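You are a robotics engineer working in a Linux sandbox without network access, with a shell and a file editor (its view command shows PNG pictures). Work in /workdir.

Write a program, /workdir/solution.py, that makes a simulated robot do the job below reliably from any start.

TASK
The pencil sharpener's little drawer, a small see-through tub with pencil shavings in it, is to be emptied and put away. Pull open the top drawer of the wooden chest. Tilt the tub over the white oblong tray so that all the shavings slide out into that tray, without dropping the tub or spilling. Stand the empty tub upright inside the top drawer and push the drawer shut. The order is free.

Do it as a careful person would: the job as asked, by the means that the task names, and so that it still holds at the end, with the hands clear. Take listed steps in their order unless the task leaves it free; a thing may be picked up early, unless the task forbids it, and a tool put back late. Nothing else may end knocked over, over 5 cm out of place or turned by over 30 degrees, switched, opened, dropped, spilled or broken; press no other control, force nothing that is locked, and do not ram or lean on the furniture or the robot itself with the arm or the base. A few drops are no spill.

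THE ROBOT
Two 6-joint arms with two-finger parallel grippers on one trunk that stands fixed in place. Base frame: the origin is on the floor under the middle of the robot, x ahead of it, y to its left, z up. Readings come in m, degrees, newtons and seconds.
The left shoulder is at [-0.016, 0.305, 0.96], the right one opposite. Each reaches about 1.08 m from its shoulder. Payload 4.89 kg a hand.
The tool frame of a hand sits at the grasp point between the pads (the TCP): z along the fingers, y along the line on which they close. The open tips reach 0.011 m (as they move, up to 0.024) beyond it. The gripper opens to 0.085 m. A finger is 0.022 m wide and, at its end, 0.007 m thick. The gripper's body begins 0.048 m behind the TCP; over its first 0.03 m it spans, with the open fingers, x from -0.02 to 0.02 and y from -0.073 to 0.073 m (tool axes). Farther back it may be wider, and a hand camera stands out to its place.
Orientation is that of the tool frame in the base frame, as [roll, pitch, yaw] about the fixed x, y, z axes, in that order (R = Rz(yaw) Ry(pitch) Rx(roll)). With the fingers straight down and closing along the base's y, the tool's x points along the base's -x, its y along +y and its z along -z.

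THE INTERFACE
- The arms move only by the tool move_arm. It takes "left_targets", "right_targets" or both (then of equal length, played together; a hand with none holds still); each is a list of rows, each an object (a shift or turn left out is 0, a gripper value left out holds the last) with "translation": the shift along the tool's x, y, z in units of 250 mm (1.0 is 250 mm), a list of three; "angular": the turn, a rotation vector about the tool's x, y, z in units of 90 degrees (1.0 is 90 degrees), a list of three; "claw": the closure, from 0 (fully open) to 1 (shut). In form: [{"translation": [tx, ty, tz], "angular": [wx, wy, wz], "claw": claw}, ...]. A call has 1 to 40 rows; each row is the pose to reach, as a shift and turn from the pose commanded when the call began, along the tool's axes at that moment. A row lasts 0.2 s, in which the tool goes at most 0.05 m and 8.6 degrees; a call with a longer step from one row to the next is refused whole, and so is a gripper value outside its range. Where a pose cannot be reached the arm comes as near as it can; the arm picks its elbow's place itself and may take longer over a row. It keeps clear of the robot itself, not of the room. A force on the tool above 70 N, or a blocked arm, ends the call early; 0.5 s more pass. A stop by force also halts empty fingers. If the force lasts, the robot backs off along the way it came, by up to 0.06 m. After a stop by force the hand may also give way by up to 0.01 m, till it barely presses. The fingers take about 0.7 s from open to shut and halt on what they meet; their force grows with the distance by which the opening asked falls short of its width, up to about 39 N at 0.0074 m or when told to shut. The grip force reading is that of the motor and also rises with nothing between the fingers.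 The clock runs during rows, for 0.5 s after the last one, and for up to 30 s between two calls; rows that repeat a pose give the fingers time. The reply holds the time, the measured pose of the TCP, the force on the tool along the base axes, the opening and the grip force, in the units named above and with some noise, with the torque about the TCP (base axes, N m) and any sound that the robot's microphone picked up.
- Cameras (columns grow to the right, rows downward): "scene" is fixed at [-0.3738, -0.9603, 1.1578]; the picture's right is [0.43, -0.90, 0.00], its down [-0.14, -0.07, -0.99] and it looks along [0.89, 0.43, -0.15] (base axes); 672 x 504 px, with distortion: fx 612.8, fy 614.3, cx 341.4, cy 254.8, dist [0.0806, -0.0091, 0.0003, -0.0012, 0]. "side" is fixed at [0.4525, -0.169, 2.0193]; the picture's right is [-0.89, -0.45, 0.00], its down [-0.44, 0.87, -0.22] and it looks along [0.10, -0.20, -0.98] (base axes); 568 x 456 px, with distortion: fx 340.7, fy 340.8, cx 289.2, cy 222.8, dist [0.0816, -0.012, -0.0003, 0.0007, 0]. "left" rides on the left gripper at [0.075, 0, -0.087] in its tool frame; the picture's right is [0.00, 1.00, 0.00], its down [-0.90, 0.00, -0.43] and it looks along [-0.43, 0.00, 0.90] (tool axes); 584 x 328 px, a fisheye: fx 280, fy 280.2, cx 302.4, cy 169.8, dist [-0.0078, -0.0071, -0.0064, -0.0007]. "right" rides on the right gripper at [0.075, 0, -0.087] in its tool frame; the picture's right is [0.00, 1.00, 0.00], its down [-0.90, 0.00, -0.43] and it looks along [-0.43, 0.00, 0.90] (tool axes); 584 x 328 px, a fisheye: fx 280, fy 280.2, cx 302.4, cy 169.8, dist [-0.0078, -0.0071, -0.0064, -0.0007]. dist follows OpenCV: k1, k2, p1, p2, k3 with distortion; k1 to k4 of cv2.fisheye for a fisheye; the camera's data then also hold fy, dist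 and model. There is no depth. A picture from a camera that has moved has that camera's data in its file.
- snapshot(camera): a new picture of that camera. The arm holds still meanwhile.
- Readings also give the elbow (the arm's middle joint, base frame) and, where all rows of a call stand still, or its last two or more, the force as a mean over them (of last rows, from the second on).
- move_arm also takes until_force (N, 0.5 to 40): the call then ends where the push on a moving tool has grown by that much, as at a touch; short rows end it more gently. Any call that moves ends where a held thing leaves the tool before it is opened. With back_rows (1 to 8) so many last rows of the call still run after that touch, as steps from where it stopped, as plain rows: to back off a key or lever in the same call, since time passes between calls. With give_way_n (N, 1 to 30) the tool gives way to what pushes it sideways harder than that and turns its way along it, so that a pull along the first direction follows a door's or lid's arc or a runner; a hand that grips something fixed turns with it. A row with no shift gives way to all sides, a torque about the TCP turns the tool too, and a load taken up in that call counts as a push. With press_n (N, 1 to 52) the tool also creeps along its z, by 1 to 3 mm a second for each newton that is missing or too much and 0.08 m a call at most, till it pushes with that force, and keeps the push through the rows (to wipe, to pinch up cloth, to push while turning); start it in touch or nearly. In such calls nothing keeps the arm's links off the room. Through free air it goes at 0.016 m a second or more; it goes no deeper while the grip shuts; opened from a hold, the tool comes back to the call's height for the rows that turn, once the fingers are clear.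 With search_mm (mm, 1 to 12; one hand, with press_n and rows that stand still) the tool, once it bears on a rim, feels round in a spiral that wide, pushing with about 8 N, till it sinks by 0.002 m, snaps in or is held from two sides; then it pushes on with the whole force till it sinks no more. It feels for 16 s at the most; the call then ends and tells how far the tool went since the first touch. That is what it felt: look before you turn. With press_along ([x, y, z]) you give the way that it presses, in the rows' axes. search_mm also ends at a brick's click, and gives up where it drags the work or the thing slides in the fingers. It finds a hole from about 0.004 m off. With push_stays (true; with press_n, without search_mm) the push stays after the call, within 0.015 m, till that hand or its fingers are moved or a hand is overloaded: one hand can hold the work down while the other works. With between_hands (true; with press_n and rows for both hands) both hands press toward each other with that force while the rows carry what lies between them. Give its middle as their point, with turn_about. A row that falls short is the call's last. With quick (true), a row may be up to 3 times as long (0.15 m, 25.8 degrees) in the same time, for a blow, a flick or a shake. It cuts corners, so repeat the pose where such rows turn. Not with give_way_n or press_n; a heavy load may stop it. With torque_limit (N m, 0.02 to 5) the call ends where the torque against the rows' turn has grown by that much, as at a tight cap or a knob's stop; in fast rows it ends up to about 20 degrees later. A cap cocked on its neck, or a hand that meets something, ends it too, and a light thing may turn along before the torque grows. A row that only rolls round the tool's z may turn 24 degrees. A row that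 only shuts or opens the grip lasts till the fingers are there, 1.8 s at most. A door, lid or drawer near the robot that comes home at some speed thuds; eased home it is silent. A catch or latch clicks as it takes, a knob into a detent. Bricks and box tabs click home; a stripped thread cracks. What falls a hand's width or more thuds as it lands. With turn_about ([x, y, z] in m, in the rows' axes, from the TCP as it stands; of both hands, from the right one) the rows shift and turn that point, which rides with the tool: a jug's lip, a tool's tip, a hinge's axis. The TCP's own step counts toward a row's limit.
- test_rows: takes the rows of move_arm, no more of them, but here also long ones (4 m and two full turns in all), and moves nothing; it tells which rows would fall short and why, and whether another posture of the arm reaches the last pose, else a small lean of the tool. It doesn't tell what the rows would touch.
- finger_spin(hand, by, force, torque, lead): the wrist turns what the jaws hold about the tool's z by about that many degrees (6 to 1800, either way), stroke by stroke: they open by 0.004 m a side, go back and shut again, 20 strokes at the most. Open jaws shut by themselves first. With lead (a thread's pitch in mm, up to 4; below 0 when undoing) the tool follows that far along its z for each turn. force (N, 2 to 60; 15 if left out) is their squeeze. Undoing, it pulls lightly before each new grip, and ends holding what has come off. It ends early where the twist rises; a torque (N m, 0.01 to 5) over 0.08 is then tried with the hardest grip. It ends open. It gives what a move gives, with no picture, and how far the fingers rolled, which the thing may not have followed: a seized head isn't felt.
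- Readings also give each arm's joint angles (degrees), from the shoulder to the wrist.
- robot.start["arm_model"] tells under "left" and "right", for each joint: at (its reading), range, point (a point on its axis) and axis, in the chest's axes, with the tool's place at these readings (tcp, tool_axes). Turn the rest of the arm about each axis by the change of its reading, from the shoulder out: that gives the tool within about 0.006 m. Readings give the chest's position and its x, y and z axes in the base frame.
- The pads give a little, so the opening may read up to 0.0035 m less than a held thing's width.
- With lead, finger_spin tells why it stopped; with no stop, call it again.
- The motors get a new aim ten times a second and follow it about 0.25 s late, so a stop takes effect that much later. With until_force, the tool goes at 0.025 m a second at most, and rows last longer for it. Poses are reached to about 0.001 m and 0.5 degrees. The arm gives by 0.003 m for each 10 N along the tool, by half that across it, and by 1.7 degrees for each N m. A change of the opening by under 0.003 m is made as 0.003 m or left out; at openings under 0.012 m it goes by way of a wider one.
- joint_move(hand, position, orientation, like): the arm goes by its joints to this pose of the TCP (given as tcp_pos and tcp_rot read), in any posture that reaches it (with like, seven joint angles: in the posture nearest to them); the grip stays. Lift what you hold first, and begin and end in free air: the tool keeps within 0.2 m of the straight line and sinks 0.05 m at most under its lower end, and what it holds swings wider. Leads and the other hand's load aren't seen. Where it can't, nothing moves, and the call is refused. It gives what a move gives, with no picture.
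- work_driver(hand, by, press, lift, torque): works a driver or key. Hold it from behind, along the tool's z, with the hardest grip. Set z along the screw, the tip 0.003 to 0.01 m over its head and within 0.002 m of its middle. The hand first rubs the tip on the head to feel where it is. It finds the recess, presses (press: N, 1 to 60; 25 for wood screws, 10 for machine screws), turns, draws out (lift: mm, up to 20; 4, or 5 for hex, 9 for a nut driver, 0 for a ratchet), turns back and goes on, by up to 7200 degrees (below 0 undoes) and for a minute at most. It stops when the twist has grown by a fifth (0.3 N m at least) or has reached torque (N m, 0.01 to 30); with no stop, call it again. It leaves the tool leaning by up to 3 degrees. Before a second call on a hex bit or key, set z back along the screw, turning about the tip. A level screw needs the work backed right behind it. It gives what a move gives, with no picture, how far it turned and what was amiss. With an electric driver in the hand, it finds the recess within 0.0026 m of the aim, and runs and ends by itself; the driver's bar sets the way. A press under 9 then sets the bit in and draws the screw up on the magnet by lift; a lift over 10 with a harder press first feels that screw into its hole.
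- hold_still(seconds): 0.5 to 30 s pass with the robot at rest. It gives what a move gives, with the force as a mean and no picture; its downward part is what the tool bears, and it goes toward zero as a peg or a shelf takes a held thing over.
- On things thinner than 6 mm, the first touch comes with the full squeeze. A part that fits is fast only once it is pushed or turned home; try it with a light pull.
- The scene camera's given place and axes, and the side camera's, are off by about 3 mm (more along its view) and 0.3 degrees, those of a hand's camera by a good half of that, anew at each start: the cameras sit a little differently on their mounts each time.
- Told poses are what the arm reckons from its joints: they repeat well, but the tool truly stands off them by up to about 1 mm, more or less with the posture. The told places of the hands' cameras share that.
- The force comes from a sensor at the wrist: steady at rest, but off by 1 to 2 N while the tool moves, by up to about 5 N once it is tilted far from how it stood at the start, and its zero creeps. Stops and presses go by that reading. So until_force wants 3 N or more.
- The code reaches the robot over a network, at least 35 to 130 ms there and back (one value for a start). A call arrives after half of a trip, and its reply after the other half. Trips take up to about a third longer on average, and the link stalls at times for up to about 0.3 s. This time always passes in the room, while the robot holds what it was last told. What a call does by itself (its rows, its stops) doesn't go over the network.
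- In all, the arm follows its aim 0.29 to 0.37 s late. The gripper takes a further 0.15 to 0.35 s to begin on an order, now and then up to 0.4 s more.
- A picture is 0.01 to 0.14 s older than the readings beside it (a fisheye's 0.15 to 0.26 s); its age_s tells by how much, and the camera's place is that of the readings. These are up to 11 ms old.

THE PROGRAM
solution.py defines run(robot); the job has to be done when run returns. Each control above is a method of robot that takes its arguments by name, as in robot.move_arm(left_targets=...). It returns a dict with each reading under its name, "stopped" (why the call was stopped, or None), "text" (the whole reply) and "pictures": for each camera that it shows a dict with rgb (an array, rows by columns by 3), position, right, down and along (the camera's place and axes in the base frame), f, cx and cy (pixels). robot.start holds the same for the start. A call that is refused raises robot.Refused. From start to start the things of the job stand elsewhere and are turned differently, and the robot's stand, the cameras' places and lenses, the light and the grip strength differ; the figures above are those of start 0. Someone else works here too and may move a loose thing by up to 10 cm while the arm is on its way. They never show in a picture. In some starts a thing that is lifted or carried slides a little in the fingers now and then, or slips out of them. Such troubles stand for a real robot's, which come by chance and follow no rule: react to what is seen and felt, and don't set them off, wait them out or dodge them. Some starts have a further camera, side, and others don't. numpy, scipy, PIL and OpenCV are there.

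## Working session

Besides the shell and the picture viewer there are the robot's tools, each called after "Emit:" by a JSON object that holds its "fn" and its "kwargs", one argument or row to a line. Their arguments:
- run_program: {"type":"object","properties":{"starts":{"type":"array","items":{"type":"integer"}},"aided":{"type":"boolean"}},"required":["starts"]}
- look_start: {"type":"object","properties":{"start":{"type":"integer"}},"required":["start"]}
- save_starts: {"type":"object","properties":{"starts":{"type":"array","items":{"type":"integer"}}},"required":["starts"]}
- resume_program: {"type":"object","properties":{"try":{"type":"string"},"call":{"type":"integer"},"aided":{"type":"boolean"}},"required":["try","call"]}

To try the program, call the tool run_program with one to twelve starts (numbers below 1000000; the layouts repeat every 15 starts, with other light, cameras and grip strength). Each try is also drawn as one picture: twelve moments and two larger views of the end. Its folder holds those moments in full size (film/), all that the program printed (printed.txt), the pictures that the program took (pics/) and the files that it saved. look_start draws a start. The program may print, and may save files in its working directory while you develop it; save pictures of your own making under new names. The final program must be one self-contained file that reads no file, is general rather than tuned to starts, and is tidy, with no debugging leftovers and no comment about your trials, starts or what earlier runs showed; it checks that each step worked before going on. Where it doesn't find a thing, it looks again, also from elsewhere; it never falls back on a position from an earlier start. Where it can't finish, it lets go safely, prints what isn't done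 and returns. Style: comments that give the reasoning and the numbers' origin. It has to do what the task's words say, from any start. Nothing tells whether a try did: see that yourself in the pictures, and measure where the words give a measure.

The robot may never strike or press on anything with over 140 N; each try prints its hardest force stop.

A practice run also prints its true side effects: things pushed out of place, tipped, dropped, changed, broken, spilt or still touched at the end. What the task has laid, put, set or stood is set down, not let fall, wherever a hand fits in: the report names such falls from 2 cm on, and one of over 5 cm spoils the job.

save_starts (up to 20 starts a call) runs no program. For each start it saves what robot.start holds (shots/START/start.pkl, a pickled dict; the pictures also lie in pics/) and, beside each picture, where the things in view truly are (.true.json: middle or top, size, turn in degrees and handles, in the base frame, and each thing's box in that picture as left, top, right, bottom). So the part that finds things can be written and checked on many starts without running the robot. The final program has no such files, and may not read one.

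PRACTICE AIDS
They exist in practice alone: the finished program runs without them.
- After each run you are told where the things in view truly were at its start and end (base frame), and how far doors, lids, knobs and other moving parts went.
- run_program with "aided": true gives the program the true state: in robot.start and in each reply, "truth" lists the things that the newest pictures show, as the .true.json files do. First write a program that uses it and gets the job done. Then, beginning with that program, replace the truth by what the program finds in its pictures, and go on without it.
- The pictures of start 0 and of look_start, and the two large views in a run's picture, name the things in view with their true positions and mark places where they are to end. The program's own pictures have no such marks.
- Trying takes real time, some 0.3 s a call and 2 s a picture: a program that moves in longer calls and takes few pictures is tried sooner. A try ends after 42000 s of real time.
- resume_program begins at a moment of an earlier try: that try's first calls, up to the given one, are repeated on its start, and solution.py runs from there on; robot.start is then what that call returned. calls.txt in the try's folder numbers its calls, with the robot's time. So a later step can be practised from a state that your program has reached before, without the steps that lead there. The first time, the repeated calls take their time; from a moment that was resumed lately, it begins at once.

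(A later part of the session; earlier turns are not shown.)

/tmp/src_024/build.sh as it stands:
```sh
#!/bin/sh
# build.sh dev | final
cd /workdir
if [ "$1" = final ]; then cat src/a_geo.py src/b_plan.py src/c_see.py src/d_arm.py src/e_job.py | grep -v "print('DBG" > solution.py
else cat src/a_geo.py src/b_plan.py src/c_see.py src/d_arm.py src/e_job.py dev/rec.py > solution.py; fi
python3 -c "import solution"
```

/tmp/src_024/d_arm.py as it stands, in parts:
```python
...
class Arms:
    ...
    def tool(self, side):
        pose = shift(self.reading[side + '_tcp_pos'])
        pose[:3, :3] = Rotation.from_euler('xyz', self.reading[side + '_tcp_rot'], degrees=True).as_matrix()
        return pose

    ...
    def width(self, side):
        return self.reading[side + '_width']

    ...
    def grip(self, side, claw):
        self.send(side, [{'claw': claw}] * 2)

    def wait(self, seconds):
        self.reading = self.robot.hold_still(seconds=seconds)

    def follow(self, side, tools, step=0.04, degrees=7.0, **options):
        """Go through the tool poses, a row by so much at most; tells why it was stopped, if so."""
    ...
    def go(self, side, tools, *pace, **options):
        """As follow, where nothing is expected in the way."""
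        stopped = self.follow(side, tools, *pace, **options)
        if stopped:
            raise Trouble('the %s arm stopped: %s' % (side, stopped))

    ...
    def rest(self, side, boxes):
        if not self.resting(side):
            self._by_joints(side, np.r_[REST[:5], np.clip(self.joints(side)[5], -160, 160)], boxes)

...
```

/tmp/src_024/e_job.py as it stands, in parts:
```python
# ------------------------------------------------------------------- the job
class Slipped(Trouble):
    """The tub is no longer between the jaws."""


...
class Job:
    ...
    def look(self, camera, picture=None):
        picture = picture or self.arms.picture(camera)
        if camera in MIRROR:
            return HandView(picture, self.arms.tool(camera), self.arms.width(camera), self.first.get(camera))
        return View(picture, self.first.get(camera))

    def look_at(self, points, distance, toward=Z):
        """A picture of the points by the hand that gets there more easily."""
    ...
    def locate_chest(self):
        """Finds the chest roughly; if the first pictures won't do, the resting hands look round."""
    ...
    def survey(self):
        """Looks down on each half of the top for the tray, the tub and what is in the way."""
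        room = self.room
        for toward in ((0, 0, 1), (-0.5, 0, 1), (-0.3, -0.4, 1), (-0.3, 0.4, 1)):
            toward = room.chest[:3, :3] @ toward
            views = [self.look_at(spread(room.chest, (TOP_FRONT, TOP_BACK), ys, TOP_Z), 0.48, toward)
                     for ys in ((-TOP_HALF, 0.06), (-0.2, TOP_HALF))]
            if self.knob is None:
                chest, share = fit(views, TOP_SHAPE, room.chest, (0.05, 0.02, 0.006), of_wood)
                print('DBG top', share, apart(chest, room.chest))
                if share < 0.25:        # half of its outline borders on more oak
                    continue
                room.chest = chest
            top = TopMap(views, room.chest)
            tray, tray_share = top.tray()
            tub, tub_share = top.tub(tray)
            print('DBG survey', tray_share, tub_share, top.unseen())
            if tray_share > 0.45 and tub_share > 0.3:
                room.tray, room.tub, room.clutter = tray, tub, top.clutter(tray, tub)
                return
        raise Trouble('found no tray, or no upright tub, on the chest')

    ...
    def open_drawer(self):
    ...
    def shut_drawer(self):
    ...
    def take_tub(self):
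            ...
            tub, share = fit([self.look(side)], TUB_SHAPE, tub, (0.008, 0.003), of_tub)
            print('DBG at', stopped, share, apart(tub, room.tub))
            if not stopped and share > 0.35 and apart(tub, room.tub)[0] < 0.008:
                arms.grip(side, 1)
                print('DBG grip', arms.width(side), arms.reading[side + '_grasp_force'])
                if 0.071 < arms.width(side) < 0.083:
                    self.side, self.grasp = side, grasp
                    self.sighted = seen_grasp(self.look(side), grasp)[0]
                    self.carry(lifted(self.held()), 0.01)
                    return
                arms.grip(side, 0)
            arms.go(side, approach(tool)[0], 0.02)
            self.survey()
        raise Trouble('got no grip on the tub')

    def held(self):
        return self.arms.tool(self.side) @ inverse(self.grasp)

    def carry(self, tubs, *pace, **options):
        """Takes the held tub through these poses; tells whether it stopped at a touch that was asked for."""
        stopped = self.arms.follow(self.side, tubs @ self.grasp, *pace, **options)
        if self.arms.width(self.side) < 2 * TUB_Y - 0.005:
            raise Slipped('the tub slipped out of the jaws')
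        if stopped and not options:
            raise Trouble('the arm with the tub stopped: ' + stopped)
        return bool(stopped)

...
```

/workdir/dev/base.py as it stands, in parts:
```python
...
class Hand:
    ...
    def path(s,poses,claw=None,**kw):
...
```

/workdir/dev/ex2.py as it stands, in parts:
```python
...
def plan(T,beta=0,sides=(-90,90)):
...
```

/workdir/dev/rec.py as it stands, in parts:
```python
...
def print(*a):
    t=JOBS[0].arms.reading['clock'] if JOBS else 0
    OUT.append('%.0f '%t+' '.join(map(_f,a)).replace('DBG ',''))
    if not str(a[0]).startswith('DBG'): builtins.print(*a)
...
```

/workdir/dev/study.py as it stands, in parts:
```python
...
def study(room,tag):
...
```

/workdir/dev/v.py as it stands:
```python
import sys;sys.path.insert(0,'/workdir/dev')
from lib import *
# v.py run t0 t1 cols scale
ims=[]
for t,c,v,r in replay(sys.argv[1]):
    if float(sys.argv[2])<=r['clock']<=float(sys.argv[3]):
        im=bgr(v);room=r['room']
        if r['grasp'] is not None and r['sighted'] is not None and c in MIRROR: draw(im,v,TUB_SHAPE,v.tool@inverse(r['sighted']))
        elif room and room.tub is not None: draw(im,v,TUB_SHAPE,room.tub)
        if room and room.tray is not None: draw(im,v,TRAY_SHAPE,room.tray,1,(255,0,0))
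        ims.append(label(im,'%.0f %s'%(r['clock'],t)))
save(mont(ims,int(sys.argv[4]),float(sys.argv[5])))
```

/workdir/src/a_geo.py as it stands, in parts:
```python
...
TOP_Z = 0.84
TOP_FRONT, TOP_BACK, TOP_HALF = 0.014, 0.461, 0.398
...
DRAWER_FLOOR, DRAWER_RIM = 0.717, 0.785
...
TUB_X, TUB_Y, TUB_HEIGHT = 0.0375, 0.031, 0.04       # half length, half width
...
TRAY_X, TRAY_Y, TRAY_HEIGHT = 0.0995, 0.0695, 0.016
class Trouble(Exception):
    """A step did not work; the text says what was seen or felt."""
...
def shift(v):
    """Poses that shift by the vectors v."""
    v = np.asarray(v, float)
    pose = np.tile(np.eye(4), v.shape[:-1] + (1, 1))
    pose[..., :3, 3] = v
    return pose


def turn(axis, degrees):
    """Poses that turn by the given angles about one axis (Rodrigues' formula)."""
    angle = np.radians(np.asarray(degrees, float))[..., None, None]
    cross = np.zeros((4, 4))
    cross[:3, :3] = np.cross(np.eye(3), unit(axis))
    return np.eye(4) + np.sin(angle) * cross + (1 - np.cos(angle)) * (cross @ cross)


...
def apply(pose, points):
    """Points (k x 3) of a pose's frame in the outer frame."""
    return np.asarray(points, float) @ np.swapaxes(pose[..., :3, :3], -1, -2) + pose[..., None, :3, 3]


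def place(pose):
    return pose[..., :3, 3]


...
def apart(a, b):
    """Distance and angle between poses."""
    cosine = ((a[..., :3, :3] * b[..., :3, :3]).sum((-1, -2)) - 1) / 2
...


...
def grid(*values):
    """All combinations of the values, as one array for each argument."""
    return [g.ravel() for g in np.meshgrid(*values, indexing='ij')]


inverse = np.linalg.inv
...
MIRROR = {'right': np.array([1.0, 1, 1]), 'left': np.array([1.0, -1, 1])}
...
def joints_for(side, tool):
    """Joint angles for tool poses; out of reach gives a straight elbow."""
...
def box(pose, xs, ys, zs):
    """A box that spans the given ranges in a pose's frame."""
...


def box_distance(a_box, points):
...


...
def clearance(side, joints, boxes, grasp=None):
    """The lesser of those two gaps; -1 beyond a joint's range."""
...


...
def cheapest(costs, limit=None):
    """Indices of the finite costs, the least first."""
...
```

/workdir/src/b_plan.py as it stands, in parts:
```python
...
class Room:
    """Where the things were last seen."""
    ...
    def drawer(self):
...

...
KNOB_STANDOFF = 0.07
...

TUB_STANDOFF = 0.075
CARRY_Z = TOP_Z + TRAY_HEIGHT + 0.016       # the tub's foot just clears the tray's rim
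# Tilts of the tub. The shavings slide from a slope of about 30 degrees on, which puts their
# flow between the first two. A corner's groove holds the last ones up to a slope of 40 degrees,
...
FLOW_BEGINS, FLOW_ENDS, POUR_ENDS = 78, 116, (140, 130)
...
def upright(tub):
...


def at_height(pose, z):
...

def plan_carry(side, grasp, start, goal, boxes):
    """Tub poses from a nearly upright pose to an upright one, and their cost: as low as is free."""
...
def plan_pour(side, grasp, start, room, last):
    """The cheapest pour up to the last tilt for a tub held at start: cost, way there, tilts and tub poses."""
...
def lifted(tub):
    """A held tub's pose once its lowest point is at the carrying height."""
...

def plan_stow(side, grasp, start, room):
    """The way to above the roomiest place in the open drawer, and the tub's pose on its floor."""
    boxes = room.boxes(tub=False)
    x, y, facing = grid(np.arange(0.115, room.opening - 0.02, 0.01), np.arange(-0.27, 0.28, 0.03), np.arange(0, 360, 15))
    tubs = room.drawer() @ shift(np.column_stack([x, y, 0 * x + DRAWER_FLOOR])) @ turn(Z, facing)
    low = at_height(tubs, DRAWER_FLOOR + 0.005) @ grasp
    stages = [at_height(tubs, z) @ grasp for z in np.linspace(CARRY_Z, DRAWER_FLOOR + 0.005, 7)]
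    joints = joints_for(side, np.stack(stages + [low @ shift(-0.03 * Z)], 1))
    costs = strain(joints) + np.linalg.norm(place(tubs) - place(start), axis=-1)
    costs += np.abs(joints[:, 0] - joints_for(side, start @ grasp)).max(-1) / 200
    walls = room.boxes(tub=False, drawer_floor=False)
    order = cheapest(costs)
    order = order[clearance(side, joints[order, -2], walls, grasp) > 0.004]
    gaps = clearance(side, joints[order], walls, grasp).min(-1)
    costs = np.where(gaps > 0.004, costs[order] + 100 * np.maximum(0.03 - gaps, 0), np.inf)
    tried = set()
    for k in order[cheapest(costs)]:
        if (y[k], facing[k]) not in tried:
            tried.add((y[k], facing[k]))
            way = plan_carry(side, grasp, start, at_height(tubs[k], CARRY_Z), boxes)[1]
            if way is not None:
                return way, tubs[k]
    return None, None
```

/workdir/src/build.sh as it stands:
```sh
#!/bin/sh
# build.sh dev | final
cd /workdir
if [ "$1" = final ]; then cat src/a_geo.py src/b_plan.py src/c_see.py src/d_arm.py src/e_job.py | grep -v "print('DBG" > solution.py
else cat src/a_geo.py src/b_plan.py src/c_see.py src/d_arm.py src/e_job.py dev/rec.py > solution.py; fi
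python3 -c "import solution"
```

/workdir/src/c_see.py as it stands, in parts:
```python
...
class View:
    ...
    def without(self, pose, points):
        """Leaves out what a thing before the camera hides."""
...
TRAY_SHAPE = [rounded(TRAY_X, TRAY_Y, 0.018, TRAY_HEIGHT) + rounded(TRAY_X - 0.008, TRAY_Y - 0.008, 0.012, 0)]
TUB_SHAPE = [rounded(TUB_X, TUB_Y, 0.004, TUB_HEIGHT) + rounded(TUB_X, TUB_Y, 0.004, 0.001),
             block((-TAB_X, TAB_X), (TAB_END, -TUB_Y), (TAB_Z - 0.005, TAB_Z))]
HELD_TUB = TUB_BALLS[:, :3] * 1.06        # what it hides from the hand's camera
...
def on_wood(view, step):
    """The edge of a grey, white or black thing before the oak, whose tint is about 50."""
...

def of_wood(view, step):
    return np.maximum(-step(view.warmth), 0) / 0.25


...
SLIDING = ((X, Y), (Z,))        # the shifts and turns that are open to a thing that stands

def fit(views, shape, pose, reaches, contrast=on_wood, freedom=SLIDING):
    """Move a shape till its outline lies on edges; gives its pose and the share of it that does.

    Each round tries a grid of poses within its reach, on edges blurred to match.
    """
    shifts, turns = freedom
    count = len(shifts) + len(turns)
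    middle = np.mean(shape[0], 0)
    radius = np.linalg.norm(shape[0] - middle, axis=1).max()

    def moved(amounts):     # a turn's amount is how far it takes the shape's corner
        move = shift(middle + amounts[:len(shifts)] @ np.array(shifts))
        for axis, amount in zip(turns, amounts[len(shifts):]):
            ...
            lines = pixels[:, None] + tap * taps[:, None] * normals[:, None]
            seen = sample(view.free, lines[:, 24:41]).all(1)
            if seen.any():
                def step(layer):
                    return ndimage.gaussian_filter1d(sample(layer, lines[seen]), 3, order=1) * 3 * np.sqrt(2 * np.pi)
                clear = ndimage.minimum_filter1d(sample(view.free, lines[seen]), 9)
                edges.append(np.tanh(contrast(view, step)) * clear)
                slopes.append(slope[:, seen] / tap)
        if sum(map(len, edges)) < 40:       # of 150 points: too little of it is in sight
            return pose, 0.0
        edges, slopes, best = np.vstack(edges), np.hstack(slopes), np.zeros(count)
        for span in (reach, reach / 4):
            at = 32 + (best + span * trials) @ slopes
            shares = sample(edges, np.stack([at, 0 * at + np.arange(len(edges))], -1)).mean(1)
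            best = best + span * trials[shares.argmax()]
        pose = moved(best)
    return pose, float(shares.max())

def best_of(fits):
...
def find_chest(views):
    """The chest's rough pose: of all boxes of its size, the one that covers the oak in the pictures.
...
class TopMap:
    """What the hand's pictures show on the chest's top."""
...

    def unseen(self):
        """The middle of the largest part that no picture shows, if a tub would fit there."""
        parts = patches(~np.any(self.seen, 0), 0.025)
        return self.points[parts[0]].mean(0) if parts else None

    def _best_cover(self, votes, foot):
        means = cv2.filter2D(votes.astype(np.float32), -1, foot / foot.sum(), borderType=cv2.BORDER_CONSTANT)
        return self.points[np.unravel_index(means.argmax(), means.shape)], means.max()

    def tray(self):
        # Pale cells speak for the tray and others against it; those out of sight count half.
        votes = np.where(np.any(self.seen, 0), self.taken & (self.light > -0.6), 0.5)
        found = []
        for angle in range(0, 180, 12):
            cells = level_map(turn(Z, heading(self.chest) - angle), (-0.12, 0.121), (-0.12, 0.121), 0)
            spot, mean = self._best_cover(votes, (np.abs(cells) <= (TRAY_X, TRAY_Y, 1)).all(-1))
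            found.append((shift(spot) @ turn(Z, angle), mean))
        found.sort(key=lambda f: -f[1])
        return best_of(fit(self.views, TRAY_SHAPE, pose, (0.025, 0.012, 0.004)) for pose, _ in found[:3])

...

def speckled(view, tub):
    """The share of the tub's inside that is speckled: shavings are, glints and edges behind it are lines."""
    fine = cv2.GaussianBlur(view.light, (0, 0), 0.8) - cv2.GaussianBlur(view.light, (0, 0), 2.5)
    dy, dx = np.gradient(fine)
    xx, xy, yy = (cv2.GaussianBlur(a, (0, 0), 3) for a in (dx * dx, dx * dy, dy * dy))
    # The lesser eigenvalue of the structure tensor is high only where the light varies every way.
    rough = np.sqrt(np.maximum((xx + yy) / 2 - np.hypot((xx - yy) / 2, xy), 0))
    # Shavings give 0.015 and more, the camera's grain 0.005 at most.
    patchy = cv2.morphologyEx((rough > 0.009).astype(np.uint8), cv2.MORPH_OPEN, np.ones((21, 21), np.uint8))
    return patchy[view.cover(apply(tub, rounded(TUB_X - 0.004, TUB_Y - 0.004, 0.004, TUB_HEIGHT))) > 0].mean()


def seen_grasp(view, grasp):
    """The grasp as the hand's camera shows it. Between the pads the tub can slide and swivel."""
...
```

View /workdir/view/a.png

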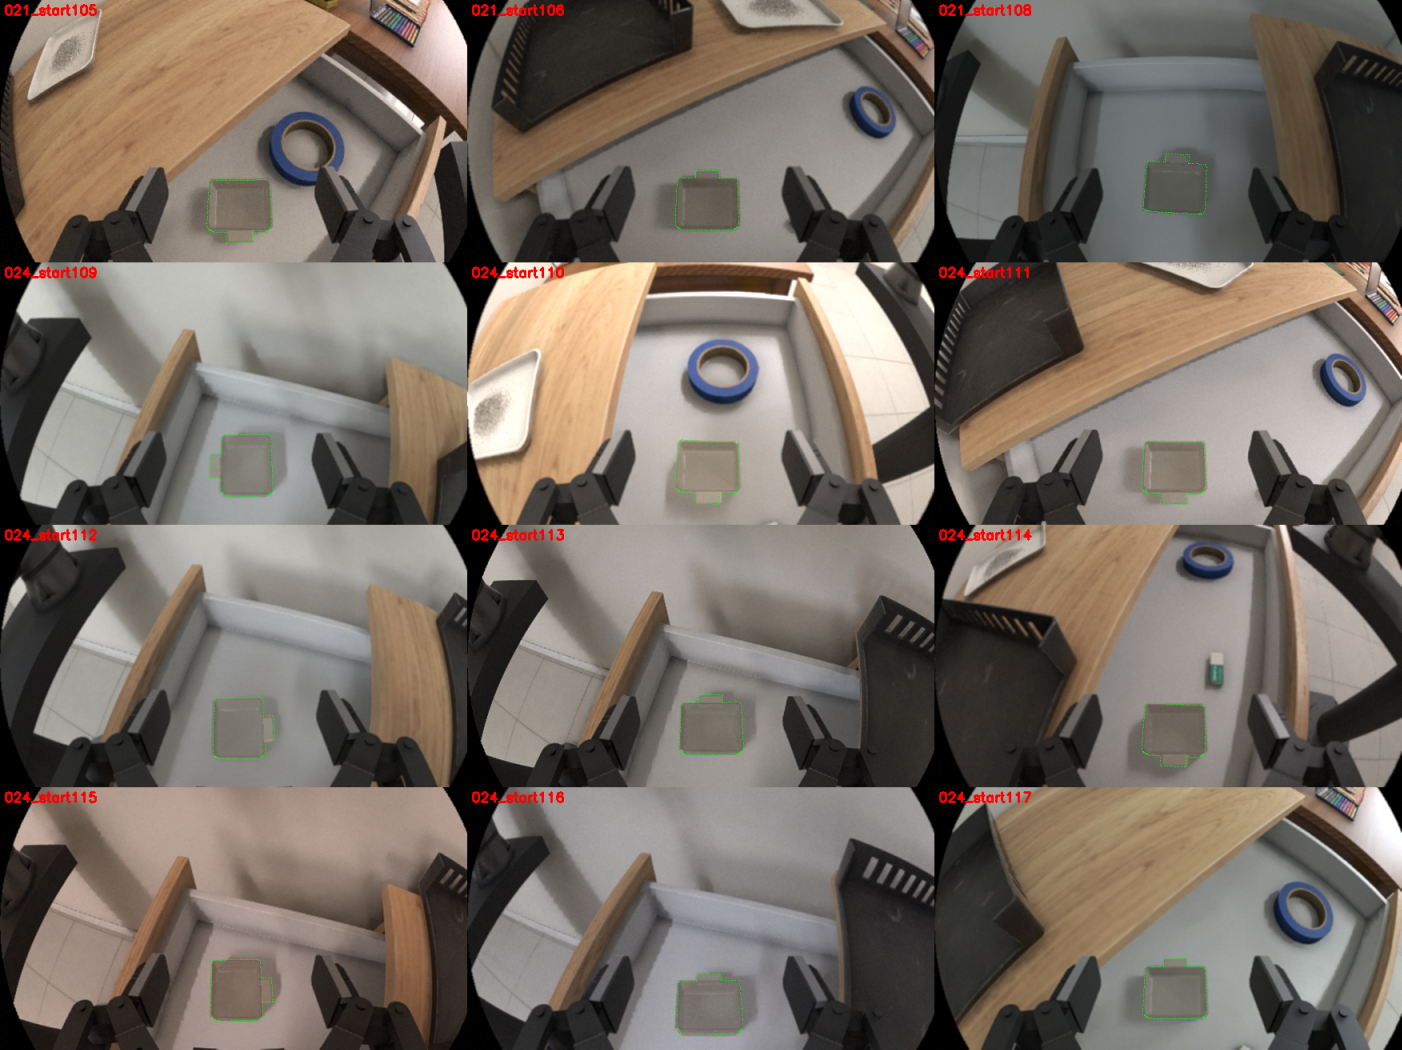

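```bash
cd /workdir && python3 - <<'E'
p='src/c_see.py';s=open(p).read()
a=s.index('    def unseen(self):');b=s.index('    def _best_cover')
s=s[:a]+s[b:]
s=s.replace('''def of_wood(view, step):''','''def of_tray(view, step):
    """Where the white tray fills the picture the oak is dark, and its warmth tells more than its tint."""
    return np.maximum(on_wood(view, step), step(view.warmth) / 0.17)


def of_wood(view, step):''')
s=s.replace('''contrast=on_wood, freedom=SLIDING):''','''contrast=on_wood, freedom=SLIDING, least=40):''')
s=s.replace('''    Each round tries a grid of poses within its reach, on edges blurred to match.
''','''    Each round tries a grid of poses within its reach, on edges blurred to match. The share
    is 0 where fewer than least of the outline's 150 points are in sight.
''')
s=s.replace('''        if sum(map(len, edges)) < 40:       # of 150 points: too little of it is in sight
''','''        if sum(map(len, edges)) < least:
''')
s=s.replace("fit(self.views, TRAY_SHAPE, pose, (0.025, 0.012, 0.004)) for","fit(self.views, TRAY_SHAPE, pose, (0.025, 0.012, 0.004), of_tray) for")
open(p,'w').write(s)

p='src/b_plan.py';s=open(p).read()
s=s.replace('''    low = at_height(tubs, DRAWER_FLOOR + 0.005) @ grasp
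    stages = [at_height(tubs, z) @ grasp for z in np.linspace(CARRY_Z, DRAWER_FLOOR + 0.005, 7)]
    joints = joints_for(side, np.stack(stages + [low @ shift(-0.03 * Z)], 1))
''','''    down = np.stack([at_height(tubs, z) @ grasp for z in np.linspace(CARRY_Z, DRAWER_FLOOR + 0.005, 7)], 1)
    joints = joints_for(side, np.concatenate([down, down[:, ::-3] @ LETTING_GO], 1))
''')
s=s.replace("joints[order, -2], walls","joints[order, 6], walls")
s=s.replace('''TUB_STANDOFF = 0.075
''','''TUB_STANDOFF = 0.075
LETTING_GO = shift(-0.03 * Z)               # the opened hand draws back by this before it rises
''')
open(p,'w').write(s)

p='src/e_job.py';s=open(p).read()
s=s.replace('''class Slipped(Trouble):
    """The tub is no longer between the jaws."""''','''class Retake(Trouble):
    """The tub is out of the hand too early, and has to be looked for and taken anew."""''')
s=s.replace('''                if share < 0.25:        # half of its outline borders on more oak
                    continue
''','''                if share < 0.2:         # half of its outline borders on more oak
                    self.room = room = Room(find_chest(list(self.first.values()) + views)[0])
                    continue
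''')
s=s.replace(", top.unseen())",")")
s=s.replace("self.carry(lifted(self.held()), 0.01)","self.carry(lifted(self.held()) @ grasp, 0.01)")
a=s.index('    def carry(self')
s=s[:a]+'''    def carry(self, tools, *pace, **options):
        """Takes the hand with the tub through these poses; tells whether it stopped at a touch that was asked for."""
        stopped = self.arms.follow(self.side, tools, *pace, **options)
        if stopped:
            self.arms.wait(0.5)     # jaws that have lost the tub are still shutting
        self.check_hold()
        if stopped and not options:
            raise Trouble('the arm with the tub stopped: ' + stopped)
        return bool(stopped)

    def check_hold(self):
        if self.arms.width(self.side) < 2 * TUB_Y - 0.005:
            self.grasp = None
            raise Retake('it slipped out of the jaws')

    def has_slid(self, view):
        """Whether the tub has moved between the pads; the grasp is then brought up to date."""
        sighted, share = seen_grasp(view, self.sighted)
        # Flat pads only let it shift along them and swivel; all else is the fit's scatter.
        before, after = (apply(inverse(grasp), [TUB_HEIGHT * Z])[0] * (X + Z) for grasp in (self.sighted, sighted))
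        swivel = Rotation.from_matrix((inverse(sighted) @ self.sighted)[:3, :3]).as_rotvec(degrees=True)[1]
        print('DBG held', share, np.linalg.norm(after - before), swivel, self.arms.width(self.side))
        if share < 0.6 or (np.linalg.norm(after - before) < 0.004 and abs(swivel) < 5):
            return False
        slide = inverse(shift(after) @ turn(Y, swivel) @ shift(-before))
        self.grasp, self.sighted = self.grasp @ slide, self.sighted @ slide
        return True

    def tray_has_moved(self, view):
        room = self.room
        view.without(self.held(), HELD_TUB)
        # The true outline scores 0.6 and more; one that shares a single side with it, up to 0.5.
        tray, share = fit([view], TRAY_SHAPE, room.tray, (0.015, 0.006, 0.003), of_tray, least=25)
        print('DBG tray', share, apart(tray, room.tray))
        if share < 0.65:
            tray, share = best_of([(tray, share + 0.1), TopMap([view], room.chest).tray()])
            print('DBG tray search', share, apart(tray, room.tray))
        if share < 0.58:
            self.put_back()
            raise Retake('the tray is no longer in sight')
        far, angle = apart(tray, room.tray)
        if far < 0.008 and min(angle, 180 - angle) < 5:
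            return False
        room.tray = tray
        return True

    def reach_tray(self):
        """Brings the tub over the tray; gives the tilts and tool poses of a pour that suits what shows there."""
        for _ in range(6):
            plans = (plan_pour(self.side, self.grasp, self.held(), self.room, last) for last in POUR_ENDS)
            _, way, tilts, tubs = next((plan for plan in plans if plan[1] is not None), [None] * 4)
            if way is None:
                self.put_back()
                raise Retake('with this grip it cannot be tilted over the tray')
            print('DBG pour', _, tilts[-1])
            self.carry(way @ self.grasp, 0.025, 6)
            view = self.look(self.side)
            if not self.has_slid(view) | self.tray_has_moved(view):
                return tilts, tubs @ self.grasp
        raise Trouble('the tub or the tray keeps moving')

    def still_aimed(self):
        """A last look, with the tub half tilted, at the grasp and at the tray."""
        view = self.look(self.side).without(self.held(), HELD_TUB)
        share = fit([view], TRAY_SHAPE, self.room.tray, (0.01, 0.004), of_tray, least=20)[1]
        print('DBG aimed', share)
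        return not (self.has_slid(view) or 0 < share < 0.35)

    def pour(self):
        arms, side = self.arms, self.side
        for attempt in range(4):
            tilts, tools = self.reach_tray()
            try:
                self.carry(tools[tilts <= 60], 0.02, 5)
                if self.still_aimed() or attempt > 1:
                    self.carry(tools[tilts > 60], 0.01, 2.5)    # slowly, so that they trickle
                    arms.wait(1.5)
                    self.check_hold()
                    view = self.look(side)
                    self.has_slid(view)
                    print('DBG left', speckled(view, self.held()))
                    self.emptied = speckled(view, self.held()) < 0.025      # a full tub gives 0.7
            finally:
                if self.grasp is not None:      # back upright, from as far as it got
                    self.carry(tools[apart(tools, arms.tool(side))[1].argmin()::-1], 0.03, 7)
            if self.emptied:
                return
        raise Trouble('shavings stay in the tub')

    def set_down(self, floor):
        """Lowers the tub by feel and, if it stands at that height, lets go; then lifts the hand again."""
        arms, side, above = self.arms, self.side, self.held()
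        self.carry(at_height(above, floor + 0.03) @ self.grasp, 0.02)
        touched = self.carry(at_height(above, floor - 0.02) @ self.grasp, 0.004, until_force=4)
        print('DBG touch', touched, self.held()[2, 3] - floor)
        if abs(self.held()[2, 3] - floor) > 0.005:
            self.has_slid(self.look(side))
        if not touched or self.held()[2, 3] > floor + 0.008:
            self.carry(above @ self.grasp, 0.02)
            return False
        self.room.tub, self.grasp = at_height(upright(self.held()), floor), None
        arms.grip(side, 0)
        arms.go(side, arms.tool(side) @ LETTING_GO, 0.01)
        arms.go(side, shift((above[2, 3] - floor) * Z) @ arms.tool(side))
        return True

    def put_back(self):
        way = plan_return(self.side, self.grasp, self.held(), self.room)
        if way is not None:
            self.carry(way @ self.grasp, 0.025, 6)
        if way is None or not self.set_down(TOP_Z):
            raise Trouble('found no place to put the tub back')

    def stow(self):
        room = self.room
        for attempt in range(6):
            way, tub = plan_stow(self.side, self.grasp, self.held(), room)
            if way is None:
                self.put_back()
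                raise Retake('with this grip it does not go into the drawer')
            self.carry(way @ self.grasp, 0.03, 7)
            if self.has_slid(self.look(self.side)) and attempt < 3:
                continue
            if self.set_down(DRAWER_FLOOR):
                tub, room.tub = room.tub, None
                self.stowed = (stands(self.look(self.side), tub)
                               or stands(self.look_at(apply(tub, TUB_SHAPE[0]), 0.35), tub))
                return
            room.contents.append(box(tub, (-TUB_X, TUB_X), (-TUB_Y, TUB_Y), (0, 0.03)))     # something lies there
        raise Trouble("found no free place on the drawer's floor")

    # ---- all of it
    def work(self):
        self.locate_chest()
        self.survey()
        self.open_drawer()
        for _ in range(5):
            try:
                self.take_tub()
                if not self.emptied:
                    self.pour()
                self.stow()
                break
            except Retake as reason:
                print('Taking the tub anew:', reason)
                print('DBG', self.look(self.side))
                self.arms.go(self.side, shift(0.05 * Z) @ self.arms.tool(self.side))
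                self.arms.grip(self.side, 0)
                self.survey()
        else:
            raise Trouble('the tub got away too often')
        self.shut_drawer()

    def withdraw(self):
        """Stands a tub that is still held on the top, opens the jaws and takes both hands away."""
        if self.grasp is not None:
            self.put_back()
        for side in MIRROR:
            if self.arms.width(side) < 0.08:
                self.arms.grip(side, 0)
                self.arms.go(side, self.arms.tool(side) @ shift(-KNOB_STANDOFF * Z))
            self.arms.rest(side, self.room.boxes() if self.room else [])


def run(robot):
    job = Job(robot)
    for step in (job.work, job.withdraw):
        try:
            step()
        except (Trouble, robot.Refused) as trouble:
            print('Stopped:', trouble)
    parts = {'emptying the tub into the tray': job.emptied,
             'standing it upright in the top drawer': job.stowed,
             'pushing the drawer shut': job.shut}
    undone = [part for part, done in parts.items() if not done]
    print('Not done: ' + '; '.join(undone) if undone else 'The tub is emptied and stands in the shut drawer.')
'''
open(p,'w').write(s)

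p='src/c_see.py';s=open(p).read()
s=s.replace('''def speckled(view, tub):''','''def stands(view, tub):
    """Whether the tub is upright where it was let go in the drawer; tipping would take it 0.03 m away."""
    seen, share = fit([view], TUB_SHAPE, tub, (0.015, 0.006, 0.003), on_grey)
    print('DBG stands', share, apart(seen, tub))
    return share > 0.3 and apart(seen, tub)[0] < 0.012      # its pale outline scores 0.4 to 0.6


def speckled(view, tub):''')
open(p,'w').write(s)
p='src/b_plan.py';s=open(p).read()
s=s.replace('''def plan_stow(side''','''def plan_return(side, grasp, start, room):
    """The way to above a free place on the top, as near to where the tub stood as can be."""
    boxes = room.boxes(tub=False)
    x, y, angle = grid(np.linspace(-0.15, 0.15, 13), np.linspace(-0.15, 0.15, 13), (0, -30, 30))
    tubs = room.tub @ shift(np.column_stack([x, y, 0 * x + 0.005])) @ turn(Z, angle)
    top = box(room.chest, (TOP_FRONT, TOP_BACK), (-TOP_HALF, TOP_HALF), (0, 2))
    tray = box(room.tray, (-TRAY_X, TRAY_X), (-TRAY_Y, TRAY_Y), (-1, 1))
    free = ((box_distance(top, place(tubs)) < -0.04) & (box_distance(tray, place(tubs)) > 0.05)
            & (clearance(side, joints_for(side, tubs @ grasp), boxes, grasp) > 0))
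    for k in cheapest(np.where(free, np.hypot(x, y) + np.abs(angle) / 1000, np.inf), 40):
        way = plan_carry(side, grasp, start, lifted(tubs[k]), boxes)[1]
        if way is not None:
            return way
    return None


def plan_stow(side''')
open(p,'w').write(s)
E
src/build.sh dev && cat > dev/study2.py <<'E'
import sys;sys.path.insert(0,'/workdir/dev')
from study import *
import os
# planner on the rooms as they were seen, with the clutter's margin raised by argv[2]
for f in sorted(glob.glob('/workdir/runs/'+sys.argv[1]))[int(sys.argv[3])::2]:
    r=[r['room'] for t,c,p,r in pickle.load(open(f+'/log.pkl','rb')) if r['room'] and r['room']['tub'] is not None][0]
    room=Room(r['chest']);vars(room).update(r);m=float(sys.argv[2])
    room.clutter=[(b[0],b[1]+[m,m,.003*(m>0)]) for b in room.clutter]
    study(room,f.split('start')[1])
E
(python3 dev/study2.py '02[14]*' .016 0 >/tmp/o0 &  python3 dev/study2.py '02[14]*' .016 1 > /tmp/o1; wait); sort /tmp/o0 /tmp/o1
```

```text
105 pull right 0.201 tilt 50 d 0.24 | last 140 pick right c 0.10 bear -90 tilt 54 pour c 0.10 az -45 low [0.033 0.035 0.074] carryz 0.033 j3 70 stow [0.155 0.15 ] -90 8.3s
106 pull left -0.201 tilt 40 d 0.30 | last 140 pick right c 0.03 bear -90 tilt 54 pour c 0.03 az -135 low [0.033 0.035 0.071] carryz 0.033 j3 45 stow [0.215 0.15 ] -30 7.0s
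107 pull left -0.201 tilt 40 d 0.30 | last 140 pick right c 1.33 bear 0 tilt 54 pour c 0.33 az 45 low [0.033 0.035 0.05 ] carryz 0.033 j3 29 stow [0.155 0.21 ] 105 4.9s
108 pull left -0.201 tilt 40 d 0.30 | last 140 pick right c 2.80 bear -90 tilt 46 pour c 0.25 az -45 low [0.033 0.035 0.064] carryz 0.034 j3 43 stow [0.205 0.15 ] 90 8.4s
109 pull left -0.201 tilt 40 d 0.30 | last 140 pick right c 4.21 bear 180 tilt 54 pour c 3.21 az -120 low [0.04  0.059 0.123] carryz 0.033 j3 13 stow [0.165 0.21 ] 105 4.5s
110 pull left -0.201 tilt 40 d 0.30 | last 140 pick left c 0.30 bear 90 tilt 54 pour c 0.30 az 45 low [0.033 0.035 0.075] carryz 0.033 j3 32 stow [ 0.185 -0.09 ] -105 5.6s
111 pull left -0.201 tilt 32 d 0.30 | last 140 pick right c 0.24 bear 90 tilt 54 pour c 0.24 az 45 low [0.033 0.035 0.074] carryz 0.033 j3 38 stow [0.245 0.03 ] -45 5.5s
112 pull left -0.201 tilt 32 d 0.29 | last 140 pick right c 2.11 bear 0 tilt 54 pour c 0.55 az 45 low [0.033 0.035 0.07 ] carryz 0.033 j3 37 stow [0.145 0.21 ] 105 8.7s
113 pull left -0.201 tilt 40 d 0.30 | last 140 pick right c 0.04 bear -90 tilt 54 pour c 0.04 az -45 low [0.033 0.035 0.073] carryz 0.033 j3 34 stow [0.165 0.21 ] 105 4.9s
114 pull right 0.201 tilt 50 d 0.24 | last 140 pick right c 0.03 bear 90 tilt 54 pour c 0.03 az 135 low [0.033 0.035 0.074] carryz 0.033 j3 61 stow [ 0.165 -0.12 ] -90 5.8s
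115 pull left -0.201 tilt 40 d 0.30 | last 140 pick right c 2.71 bear 0 tilt 54 pour c 0.50 az 45 low [0.033 0.035 0.073] carryz 0.033 j3 33 stow [0.165 0.18 ] 105 7.4s
116 pull left -0.201 tilt 50 d 0.30 | last 140 pick right c 0.43 bear -90 tilt 62 pour c 0.23 az -30 low [0.033 0.039 0.05 ] carryz 0.033 j3 36 stow [0.175 0.18 ] 105 6.0s
117 pull right -0.201 tilt 40 d 0.30 | last 140 pick right c 0.17 bear -90 tilt 54 pour c 0.17 az -135 low [0.033 0.035 0.052] carryz 0.033 j3 35 stow [ 0.245 -0.09 ] -45 6.6s
118 pull left -0.201 tilt 32 d 0.29 | last 140 pick right c 0.41 bear -90 tilt 54 pour c 0.41 az -45 low [0.033 0.035 0.074] carryz 0.033 j3 26 stow [0.155 0.21 ] 105 5.1s
119 pull right 0.201 tilt 54 d 0.22 | last 140 pick right c 0.03 bear -90 tilt 54 pour c 0.03 az -45 low [0.033 0.035 0.075] carryz 0.033 j3 63 stow [0.145 0.15 ] -90 4.8s
121 pull left -0.201 tilt 40 d 0.30 | last 140 pick right c 0.03 bear -90 tilt 54 pour c 0.03 az -135 low [0.033 0.035 0.071] carryz 0.033 j3 44 stow [0.245 0.03 ] -45 7.0s
```

```bash
cd /workdir && sed -i 's/self.arms.go(self.side, shift(0.05 \* Z) @ self.arms.tool(self.side))/self.arms.follow(self.side, shift(0.05 * Z) @ self.arms.tool(self.side))/' src/e_job.py && src/build.sh dev
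```

```text
(no output)
```

Emit:
{"fn": "run_program", "kwargs": {
  "starts": [120,122,123,124,125,126,127,128,129,132,133,136]
}}

```text
start 120: the program ran to its end; ended at 138 s after 52 calls; force stops 0; side effects: none; picture: runs/025_start120/film.png
truly, at the start (base frame, m): top chest drawer middle [0.724, -0.582, 0.734], slid to 0.0 (shut 0.0, open 0.343); shavings tub middle [0.523, -0.851, 0.86], turned 163.0 degrees; palette tray middle [0.815, -0.707, 0.848], turned -67.0 degrees
truly, at the end (base frame, m): top chest drawer middle [0.724, -0.582, 0.734], slid to 0.0 (shut 0.0, open 0.343); shavings tub middle [0.812, -0.47, 0.737], turned -45.0 degrees; palette tray middle [0.815, -0.707, 0.848], turned -67.0 degrees
truly, parts that move: top chest drawer slides from 0 (shut) to 343 (open) mm: 0 at the start, 0 to 239.4 on the way, 0 at the end; second chest drawer slides from 0 (shut) to 343 (open) mm: 0 at the start, 0 to 0 on the way, 0 at the end; third chest drawer slides from 0 (shut) to 343 (open) mm: -0 at the start, -0 to -0 on the way, -0 at the end; pencil tin lid turns from 0 (shut) to 104 (open) degrees: 104 at the start, 104 to 104 on the way, 104 at the end
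The tub is emptied and stands in the shut drawer.

start 122: the program ran to its end; ended at 144 s after 55 calls; force stops 0; side effects: none; picture: runs/025_start122/film.png
truly, at the start (base frame, m): top chest drawer middle [0.923, 0.15, 0.734], slid to 0.0 (shut 0.0, open 0.343); shavings tub middle [1.051, -0.148, 0.86], turned 28.0 degrees; palette tray middle [0.882, 0.118, 0.848], turned 110.0 degrees
truly, at the end (base frame, m): top chest drawer middle [0.923, 0.15, 0.734], slid to 0.0 (shut 0.0, open 0.343); shavings tub middle [0.905, 0.393, 0.737], turned 105.0 degrees; palette tray middle [0.882, 0.118, 0.848], turned 110.0 degrees
truly, parts that move: top chest drawer slides from 0 (shut) to 343 (open) mm: 0 at the start, 0 to 300 on the way, 0 at the end; second chest drawer slides from 0 (shut) to 343 (open) mm: 0 at the start, 0 to 0 on the way, 0 at the end; third chest drawer slides from 0 (shut) to 343 (open) mm: -0 at the start, -0 to -0 on the way, -0 at the end
The tub is emptied and stands in the shut drawer.

start 123: the program ran to its end; ended at 148 s after 55 calls; force stops 0; side effects: none; picture: runs/025_start123/film.png
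truly, at the start (base frame, m): top chest drawer middle [0.923, 0.1, 0.734], slid to 0.0 (shut 0.0, open 0.343); shavings tub middle [1.048, -0.094, 0.86], turned 104.0 degrees; palette tray middle [0.872, -0.201, 0.848], turned -13.0 degrees
truly, at the end (base frame, m): top chest drawer middle [0.923, 0.1, 0.734], slid to 0.0 (shut 0.0, open 0.343); shavings tub middle [0.934, 0.286, 0.737], turned -168.0 degrees; palette tray middle [0.872, -0.201, 0.848], turned -13.0 degrees
truly, parts that move: top chest drawer slides from 0 (shut) to 343 (open) mm: 0 at the start, 0 to 298 on the way, 0 at the end; second chest drawer slides from 0 (shut) to 343 (open) mm: 0 at the start, 0 to 0 on the way, 0 at the end; third chest drawer slides from 0 (shut) to 343 (open) mm: -0 at the start, -0 to -0 on the way, -0 at the end; pencil tin lid turns from 0 (shut) to 104 (open) degrees: 104 at the start, 104 to 104 on the way, 104 at the end
The tub is emptied and stands in the shut drawer.

start 124: the program ran to its end; ended at 144 s after 55 calls; force stops 0; side effects: none; picture: runs/025_start124/film.png
truly, at the start (base frame, m): top chest drawer middle [0.873, 0.15, 0.734], slid to 0.0 (shut 0.0, open 0.343); shavings tub middle [0.951, -0.183, 0.86], turned -153.0 degrees; palette tray middle [1.044, 0.045, 0.848], turned 84.0 degrees
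truly, at the end (base frame, m): top chest drawer middle [0.873, 0.15, 0.734], slid to 0.0001 (shut 0.0, open 0.343); shavings tub middle [0.847, 0.39, 0.737], turned -76.0 degrees; palette tray middle [1.044, 0.045, 0.848], turned 84.0 degrees
truly, parts that move: top chest drawer slides from 0 (shut) to 343 (open) mm: 0 at the start, 0 to 300.2 on the way, 0.1 at the end; second chest drawer slides from 0 (shut) to 343 (open) mm: 0 at the start, 0 to 0 on the way, 0 at the end; third chest drawer slides from 0 (shut) to 343 (open) mm: -0 at the start, -0 to -0 on the way, -0 at the end; pencil tin lid turns from 0 (shut) to 104 (open) degrees: 104 at the start, 104 to 104 on the way, 104 at the end
The tub is emptied and stands in the shut drawer.

start 125: the program ran to its end; ended at 134 s after 53 calls; force stops 0; side effects: none; picture: runs/025_start125/film.png
truly, at the start (base frame, m): top chest drawer middle [0.923, 0.1, 0.734], slid to 0.0 (shut 0.0, open 0.343); shavings tub middle [0.82, -0.24, 0.86], turned -156.0 degrees; palette tray middle [0.96, 0.015, 0.848], turned 15.0 degrees
truly, at the end (base frame, m): top chest drawer middle [0.923, 0.1, 0.734], slid to -0.0 (shut 0.0, open 0.343); shavings tub middle [0.888, 0.304, 0.737], turned 29.0 degrees; palette tray middle [0.96, 0.015, 0.848], turned 15.0 degrees
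truly, parts that move: top chest drawer slides from 0 (shut) to 343 (open) mm: 0 at the start, 0 to 300.3 on the way, -0 at the end; second chest drawer slides from 0 (shut) to 343 (open) mm: 0 at the start, 0 to 0 on the way, 0 at the end; third chest drawer slides from 0 (shut) to 343 (open) mm: -0 at the start, -0 to -0 on the way, -0 at the end; pencil tin lid turns from 0 (shut) to 104 (open) degrees: 104 at the start, 104 to 104 on the way, 104 at the end
The tub is emptied and stands in the shut drawer.

start 126: the program ran to its end; ended at 147 s after 56 calls; force stops 0; side effects: none; picture: runs/025_start126/film.png
truly, at the start (base frame, m): top chest drawer middle [0.873, 0.1, 0.734], slid to 0.0 (shut 0.0, open 0.343); shavings tub middle [0.894, -0.104, 0.86], turned -121.0 degrees; palette tray middle [0.893, 0.075, 0.848], turned -158.0 degrees
truly, at the end (base frame, m): top chest drawer middle [0.873, 0.1, 0.734], slid to 0.0 (shut 0.0, open 0.343); shavings tub middle [0.953, 0.135, 0.737], turned -135.0 degrees; palette tray middle [0.893, 0.075, 0.848], turned -158.0 degrees
truly, parts that move: top chest drawer slides from 0 (shut) to 343 (open) mm: 0 at the start, 0 to 299.3 on the way, 0 at the end; second chest drawer slides from 0 (shut) to 343 (open) mm: 0 at the start, 0 to 0 on the way, 0 at the end; third chest drawer slides from 0 (shut) to 343 (open) mm: -0 at the start, -0 to -0 on the way, -0 at the end
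The tub is emptied and stands in the shut drawer.

start 127: the program ran to its end; ended at 135 s after 52 calls; force stops 0; side effects: none; picture: runs/025_start127/film.png
truly, at the start (base frame, m): top chest drawer middle [0.823, 0.1, 0.734], slid to 0.0 (shut 0.0, open 0.343); shavings tub middle [1.029, -0.252, 0.86], turned 13.0 degrees; palette tray middle [0.9, 0.043, 0.848], turned 50.0 degrees
truly, at the end (base frame, m): top chest drawer middle [0.823, 0.1, 0.734], slid to 0.0 (shut 0.0, open 0.343); shavings tub middle [0.8, 0.347, 0.737], turned 106.0 degrees; palette tray middle [0.9, 0.043, 0.848], turned 50.0 degrees
truly, parts that move: top chest drawer slides from 0 (shut) to 343 (open) mm: 0 at the start, 0 to 295.2 on the way, 0 at the end; second chest drawer slides from 0 (shut) to 343 (open) mm: 0 at the start, 0 to 0 on the way, 0 at the end; third chest drawer slides from 0 (shut) to 343 (open) mm: -0 at the start, -0 to -0 on the way, -0 at the end
The tub is emptied and stands in the shut drawer.

start 128: the program ran to its end; ended at 139 s after 55 calls; force stops 0; side effects: none; picture: runs/025_start128/film.png
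truly, at the start (base frame, m): top chest drawer middle [0.923, 0.15, 0.734], slid to 0.0 (shut 0.0, open 0.343); shavings tub middle [0.796, -0.074, 0.86], turned 179.0 degrees; palette tray middle [0.932, -0.048, 0.848], turned -85.0 degrees
truly, at the end (base frame, m): top chest drawer middle [0.923, 0.15, 0.734], slid to 0.0 (shut 0.0, open 0.343); shavings tub middle [0.899, 0.396, 0.737], turned -165.0 degrees; palette tray middle [0.932, -0.048, 0.848], turned -85.0 degrees
truly, parts that move: top chest drawer slides from 0 (shut) to 343 (open) mm: 0 at the start, 0 to 295.5 on the way, 0 at the end; second chest drawer slides from 0 (shut) to 343 (open) mm: 0 at the start, 0 to 0 on the way, 0 at the end; third chest drawer slides from 0 (shut) to 343 (open) mm: -0 at the start, -0 to -0 on the way, -0 at the end
The tub is emptied and stands in the shut drawer.

start 129: the program ran to its end; ended at 134 s after 52 calls; force stops 0; side effects: none; picture: runs/025_start129/film.png
truly, at the start (base frame, m): top chest drawer middle [0.724, -0.582, 0.734], slid to 0.0 (shut 0.0, open 0.343); shavings tub middle [0.572, -0.791, 0.86], turned -34.0 degrees; palette tray middle [0.815, -0.718, 0.848], turned -1.0 degrees
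truly, at the end (base frame, m): top chest drawer middle [0.724, -0.582, 0.734], slid to 0.0 (shut 0.0, open 0.343); shavings tub middle [0.824, -0.464, 0.737], turned 165.0 degrees; palette tray middle [0.815, -0.718, 0.848], turned -1.0 degrees
truly, parts that move: top chest drawer slides from 0 (shut) to 343 (open) mm: 0 at the start, 0 to 230.4 on the way, 0 at the end; second chest drawer slides from 0 (shut) to 343 (open) mm: 0 at the start, 0 to 0 on the way, 0 at the end; third chest drawer slides from 0 (shut) to 343 (open) mm: -0 at the start, -0 to -0 on the way, -0 at the end
The tub is emptied and stands in the shut drawer.

start 132: the program ran to its end; ended at 138 s after 54 calls; force stops 0; side effects: none; picture: runs/025_start132/film.png
truly, at the start (base frame, m): top chest drawer middle [0.823, 0.1, 0.734], slid to 0.0 (shut 0.0, open 0.343); shavings tub middle [0.79, -0.069, 0.86], turned 61.0 degrees; palette tray middle [0.972, -0.147, 0.848], turned 104.0 degrees
truly, at the end (base frame, m): top chest drawer middle [0.823, 0.1, 0.734], slid to 0.0 (shut 0.0, open 0.343); shavings tub middle [0.908, 0.004, 0.737], turned 45.0 degrees; palette tray middle [0.972, -0.147, 0.848], turned 104.0 degrees
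truly, parts that move: top chest drawer slides from 0 (shut) to 343 (open) mm: 0 at the start, 0 to 299.3 on the way, 0 at the end; second chest drawer slides from 0 (shut) to 343 (open) mm: 0 at the start, 0 to 0 on the way, 0 at the end; third chest drawer slides from 0 (shut) to 343 (open) mm: -0 at the start, -0 to -0 on the way, -0 at the end
The tub is emptied and stands in the shut drawer.

start 133: the program ran to its end; ended at 139 s after 55 calls; force stops 0; side effects: none; picture: runs/025_start133/film.png
truly, at the start (base frame, m): top chest drawer middle [0.823, 0.1, 0.734], slid to 0.0 (shut 0.0, open 0.343); shavings tub middle [0.801, -0.136, 0.86], turned 176.0 degrees; palette tray middle [0.949, 0.045, 0.848], turned -37.0 degrees
truly, at the end (base frame, m): top chest drawer middle [0.823, 0.1, 0.734], slid to 0.0 (shut 0.0, open 0.343); shavings tub middle [0.795, 0.377, 0.737], turned -165.0 degrees; palette tray middle [0.949, 0.045, 0.848], turned -37.0 degrees
truly, parts that move: top chest drawer slides from 0 (shut) to 343 (open) mm: 0 at the start, 0 to 289.8 on the way, 0 at the end; second chest drawer slides from 0 (shut) to 343 (open) mm: 0 at the start, 0 to 0 on the way, 0 at the end; third chest drawer slides from 0 (shut) to 343 (open) mm: -0 at the start, -0 to -0 on the way, -0 at the end
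The tub is emptied and stands in the shut drawer.

start 136: the program ran to its end; ended at 157 s after 59 calls; force stops 0; side effects: none; picture: runs/025_start136/film.png
truly, at the start (base frame, m): top chest drawer middle [0.923, 0.1, 0.734], slid to 0.0 (shut 0.0, open 0.343); shavings tub middle [0.849, -0.213, 0.86], turned 56.0 degrees; palette tray middle [0.86, 0.0, 0.848], turned 76.0 degrees
truly, at the end (base frame, m): top chest drawer middle [0.923, 0.1, 0.734], slid to -0.0 (shut 0.0, open 0.343); shavings tub middle [0.974, 0.248, 0.737], turned 60.0 degrees; palette tray middle [0.934, -0.063, 0.848], turned 76.0 degrees
truly, parts that move: top chest drawer slides from 0 (shut) to 343 (open) mm: 0 at the start, 0 to 299.7 on the way, -0 at the end; second chest drawer slides from 0 (shut) to 343 (open) mm: 0 at the start, 0 to 0 on the way, 0 at the end; third chest drawer slides from 0 (shut) to 343 (open) mm: -0 at the start, -0 to -0 on the way, -0 at the end
The tub is emptied and stands in the shut drawer.
```

```bash
cd /workdir && cat runs/025_start136/out.txt; grep -h "REPLY\|Taking" runs/025*/out.txt | cut -c1-160 | grep -v "heard: click" | sort -k2 | head -20; for k in aimed "tray " stands "top " survey left touch; do echo -n "$k: "; grep -h " $k" runs/025*/out.txt | awk '{printf "%s ", ($2=="touch"?$4:$3)}'; echo; done; grep -h " held" runs/025*/out.txt | sort -k4 -n | tail -4;  python3 dev/v.py 025_start136 0 170 4 .68
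```

```text
11 top 0.473 (0.0071 1.129)
11 survey 0.762 0.491
23 knob 0.601 0.0055 -0.0027
30 knob grip 0.034 (1.600 -3.500 0.600)
41 opening felt 0.300 seen 0.297 0.568
46 pick 0.024 right -90.000 126.000
64 near 0.558 0.0010 0.352
69 at None 0.784 (0.0003 0.422)
71 grip 0.076 33.600
74 pour 0.023 140.000
79 held 0.954 0.0015 2.132 0.076
79 tray 0.035 (0.0183 3.373)
79 tray search 0.840 (0.095 1.195)
79 pour 0.025 140.000
83 held 0.958 0.0005 0.448 0.076
83 tray 0.821 (0.0015 1.030)
87 aimed 0.916
87 held 0.924 0.0005 0.111 0.076
99 held 0.978 0.0001 -0.166 0.076
99 left 0.0012
110 held 0.949 0.0003 -0.613 0.076
117 touch True -0.0001
124 stands 0.586 (0.0023 0.0000)
140 knob grip 0.034 (1.000 -2.000 1.200)
148 REPLY left 0.034 ['heard: click']
148 pushed -0.0000 heard: click
152 opening felt -0.0000 seen -0.0010 0.613
157 The tub is emptied and stands in the shut drawer.
aimed: 0.919 0.919 0.909 0.899 0.901 0.821 0.877 0.794 0.725 0.946 0.899 0.916 
tray : 0.864 0.871 0.652 0.857 0.676 0.697 0.902 0.896 0.683 0.883 0.820 0.035 search 0.821 
stands: 0.510 tub 0.582 tub 0.552 tub 0.529 tub 0.475 tub 0.507 tub 0.500 tub 0.526 tub 0.547 tub 0.542 tub 0.498 tub 0.586 tub 
top : 0.325 0.459 0.559 0.500 0.499 0.471 0.493 0.387 0.326 0.483 0.486 0.473 
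survey: 0.803 0.808 0.741 0.822 0.863 0.813 0.844 0.864 0.848 0.897 0.829 0.762 
left: 0.0066 0.0000 left 0.0038 left 0.0048 left 0.310 0.0000 left 0.0000 left 0.0026 0.0000 left 0.0002 0.0000 0.0037 left 0.0012 left 
touch: -0.0000 0.0003 0.0028 0.0002 -0.0002 0.0001 -0.0004 0.0001 0.0001 0.0001 0.0002 -0.0001 
80 held 0.968 0.0012 -1.607 0.076
82 held 0.951 0.0013 0.563 0.076
79 held 0.954 0.0015 2.132 0.076
93 held 0.976 0.0020 -1.478 0.076
```

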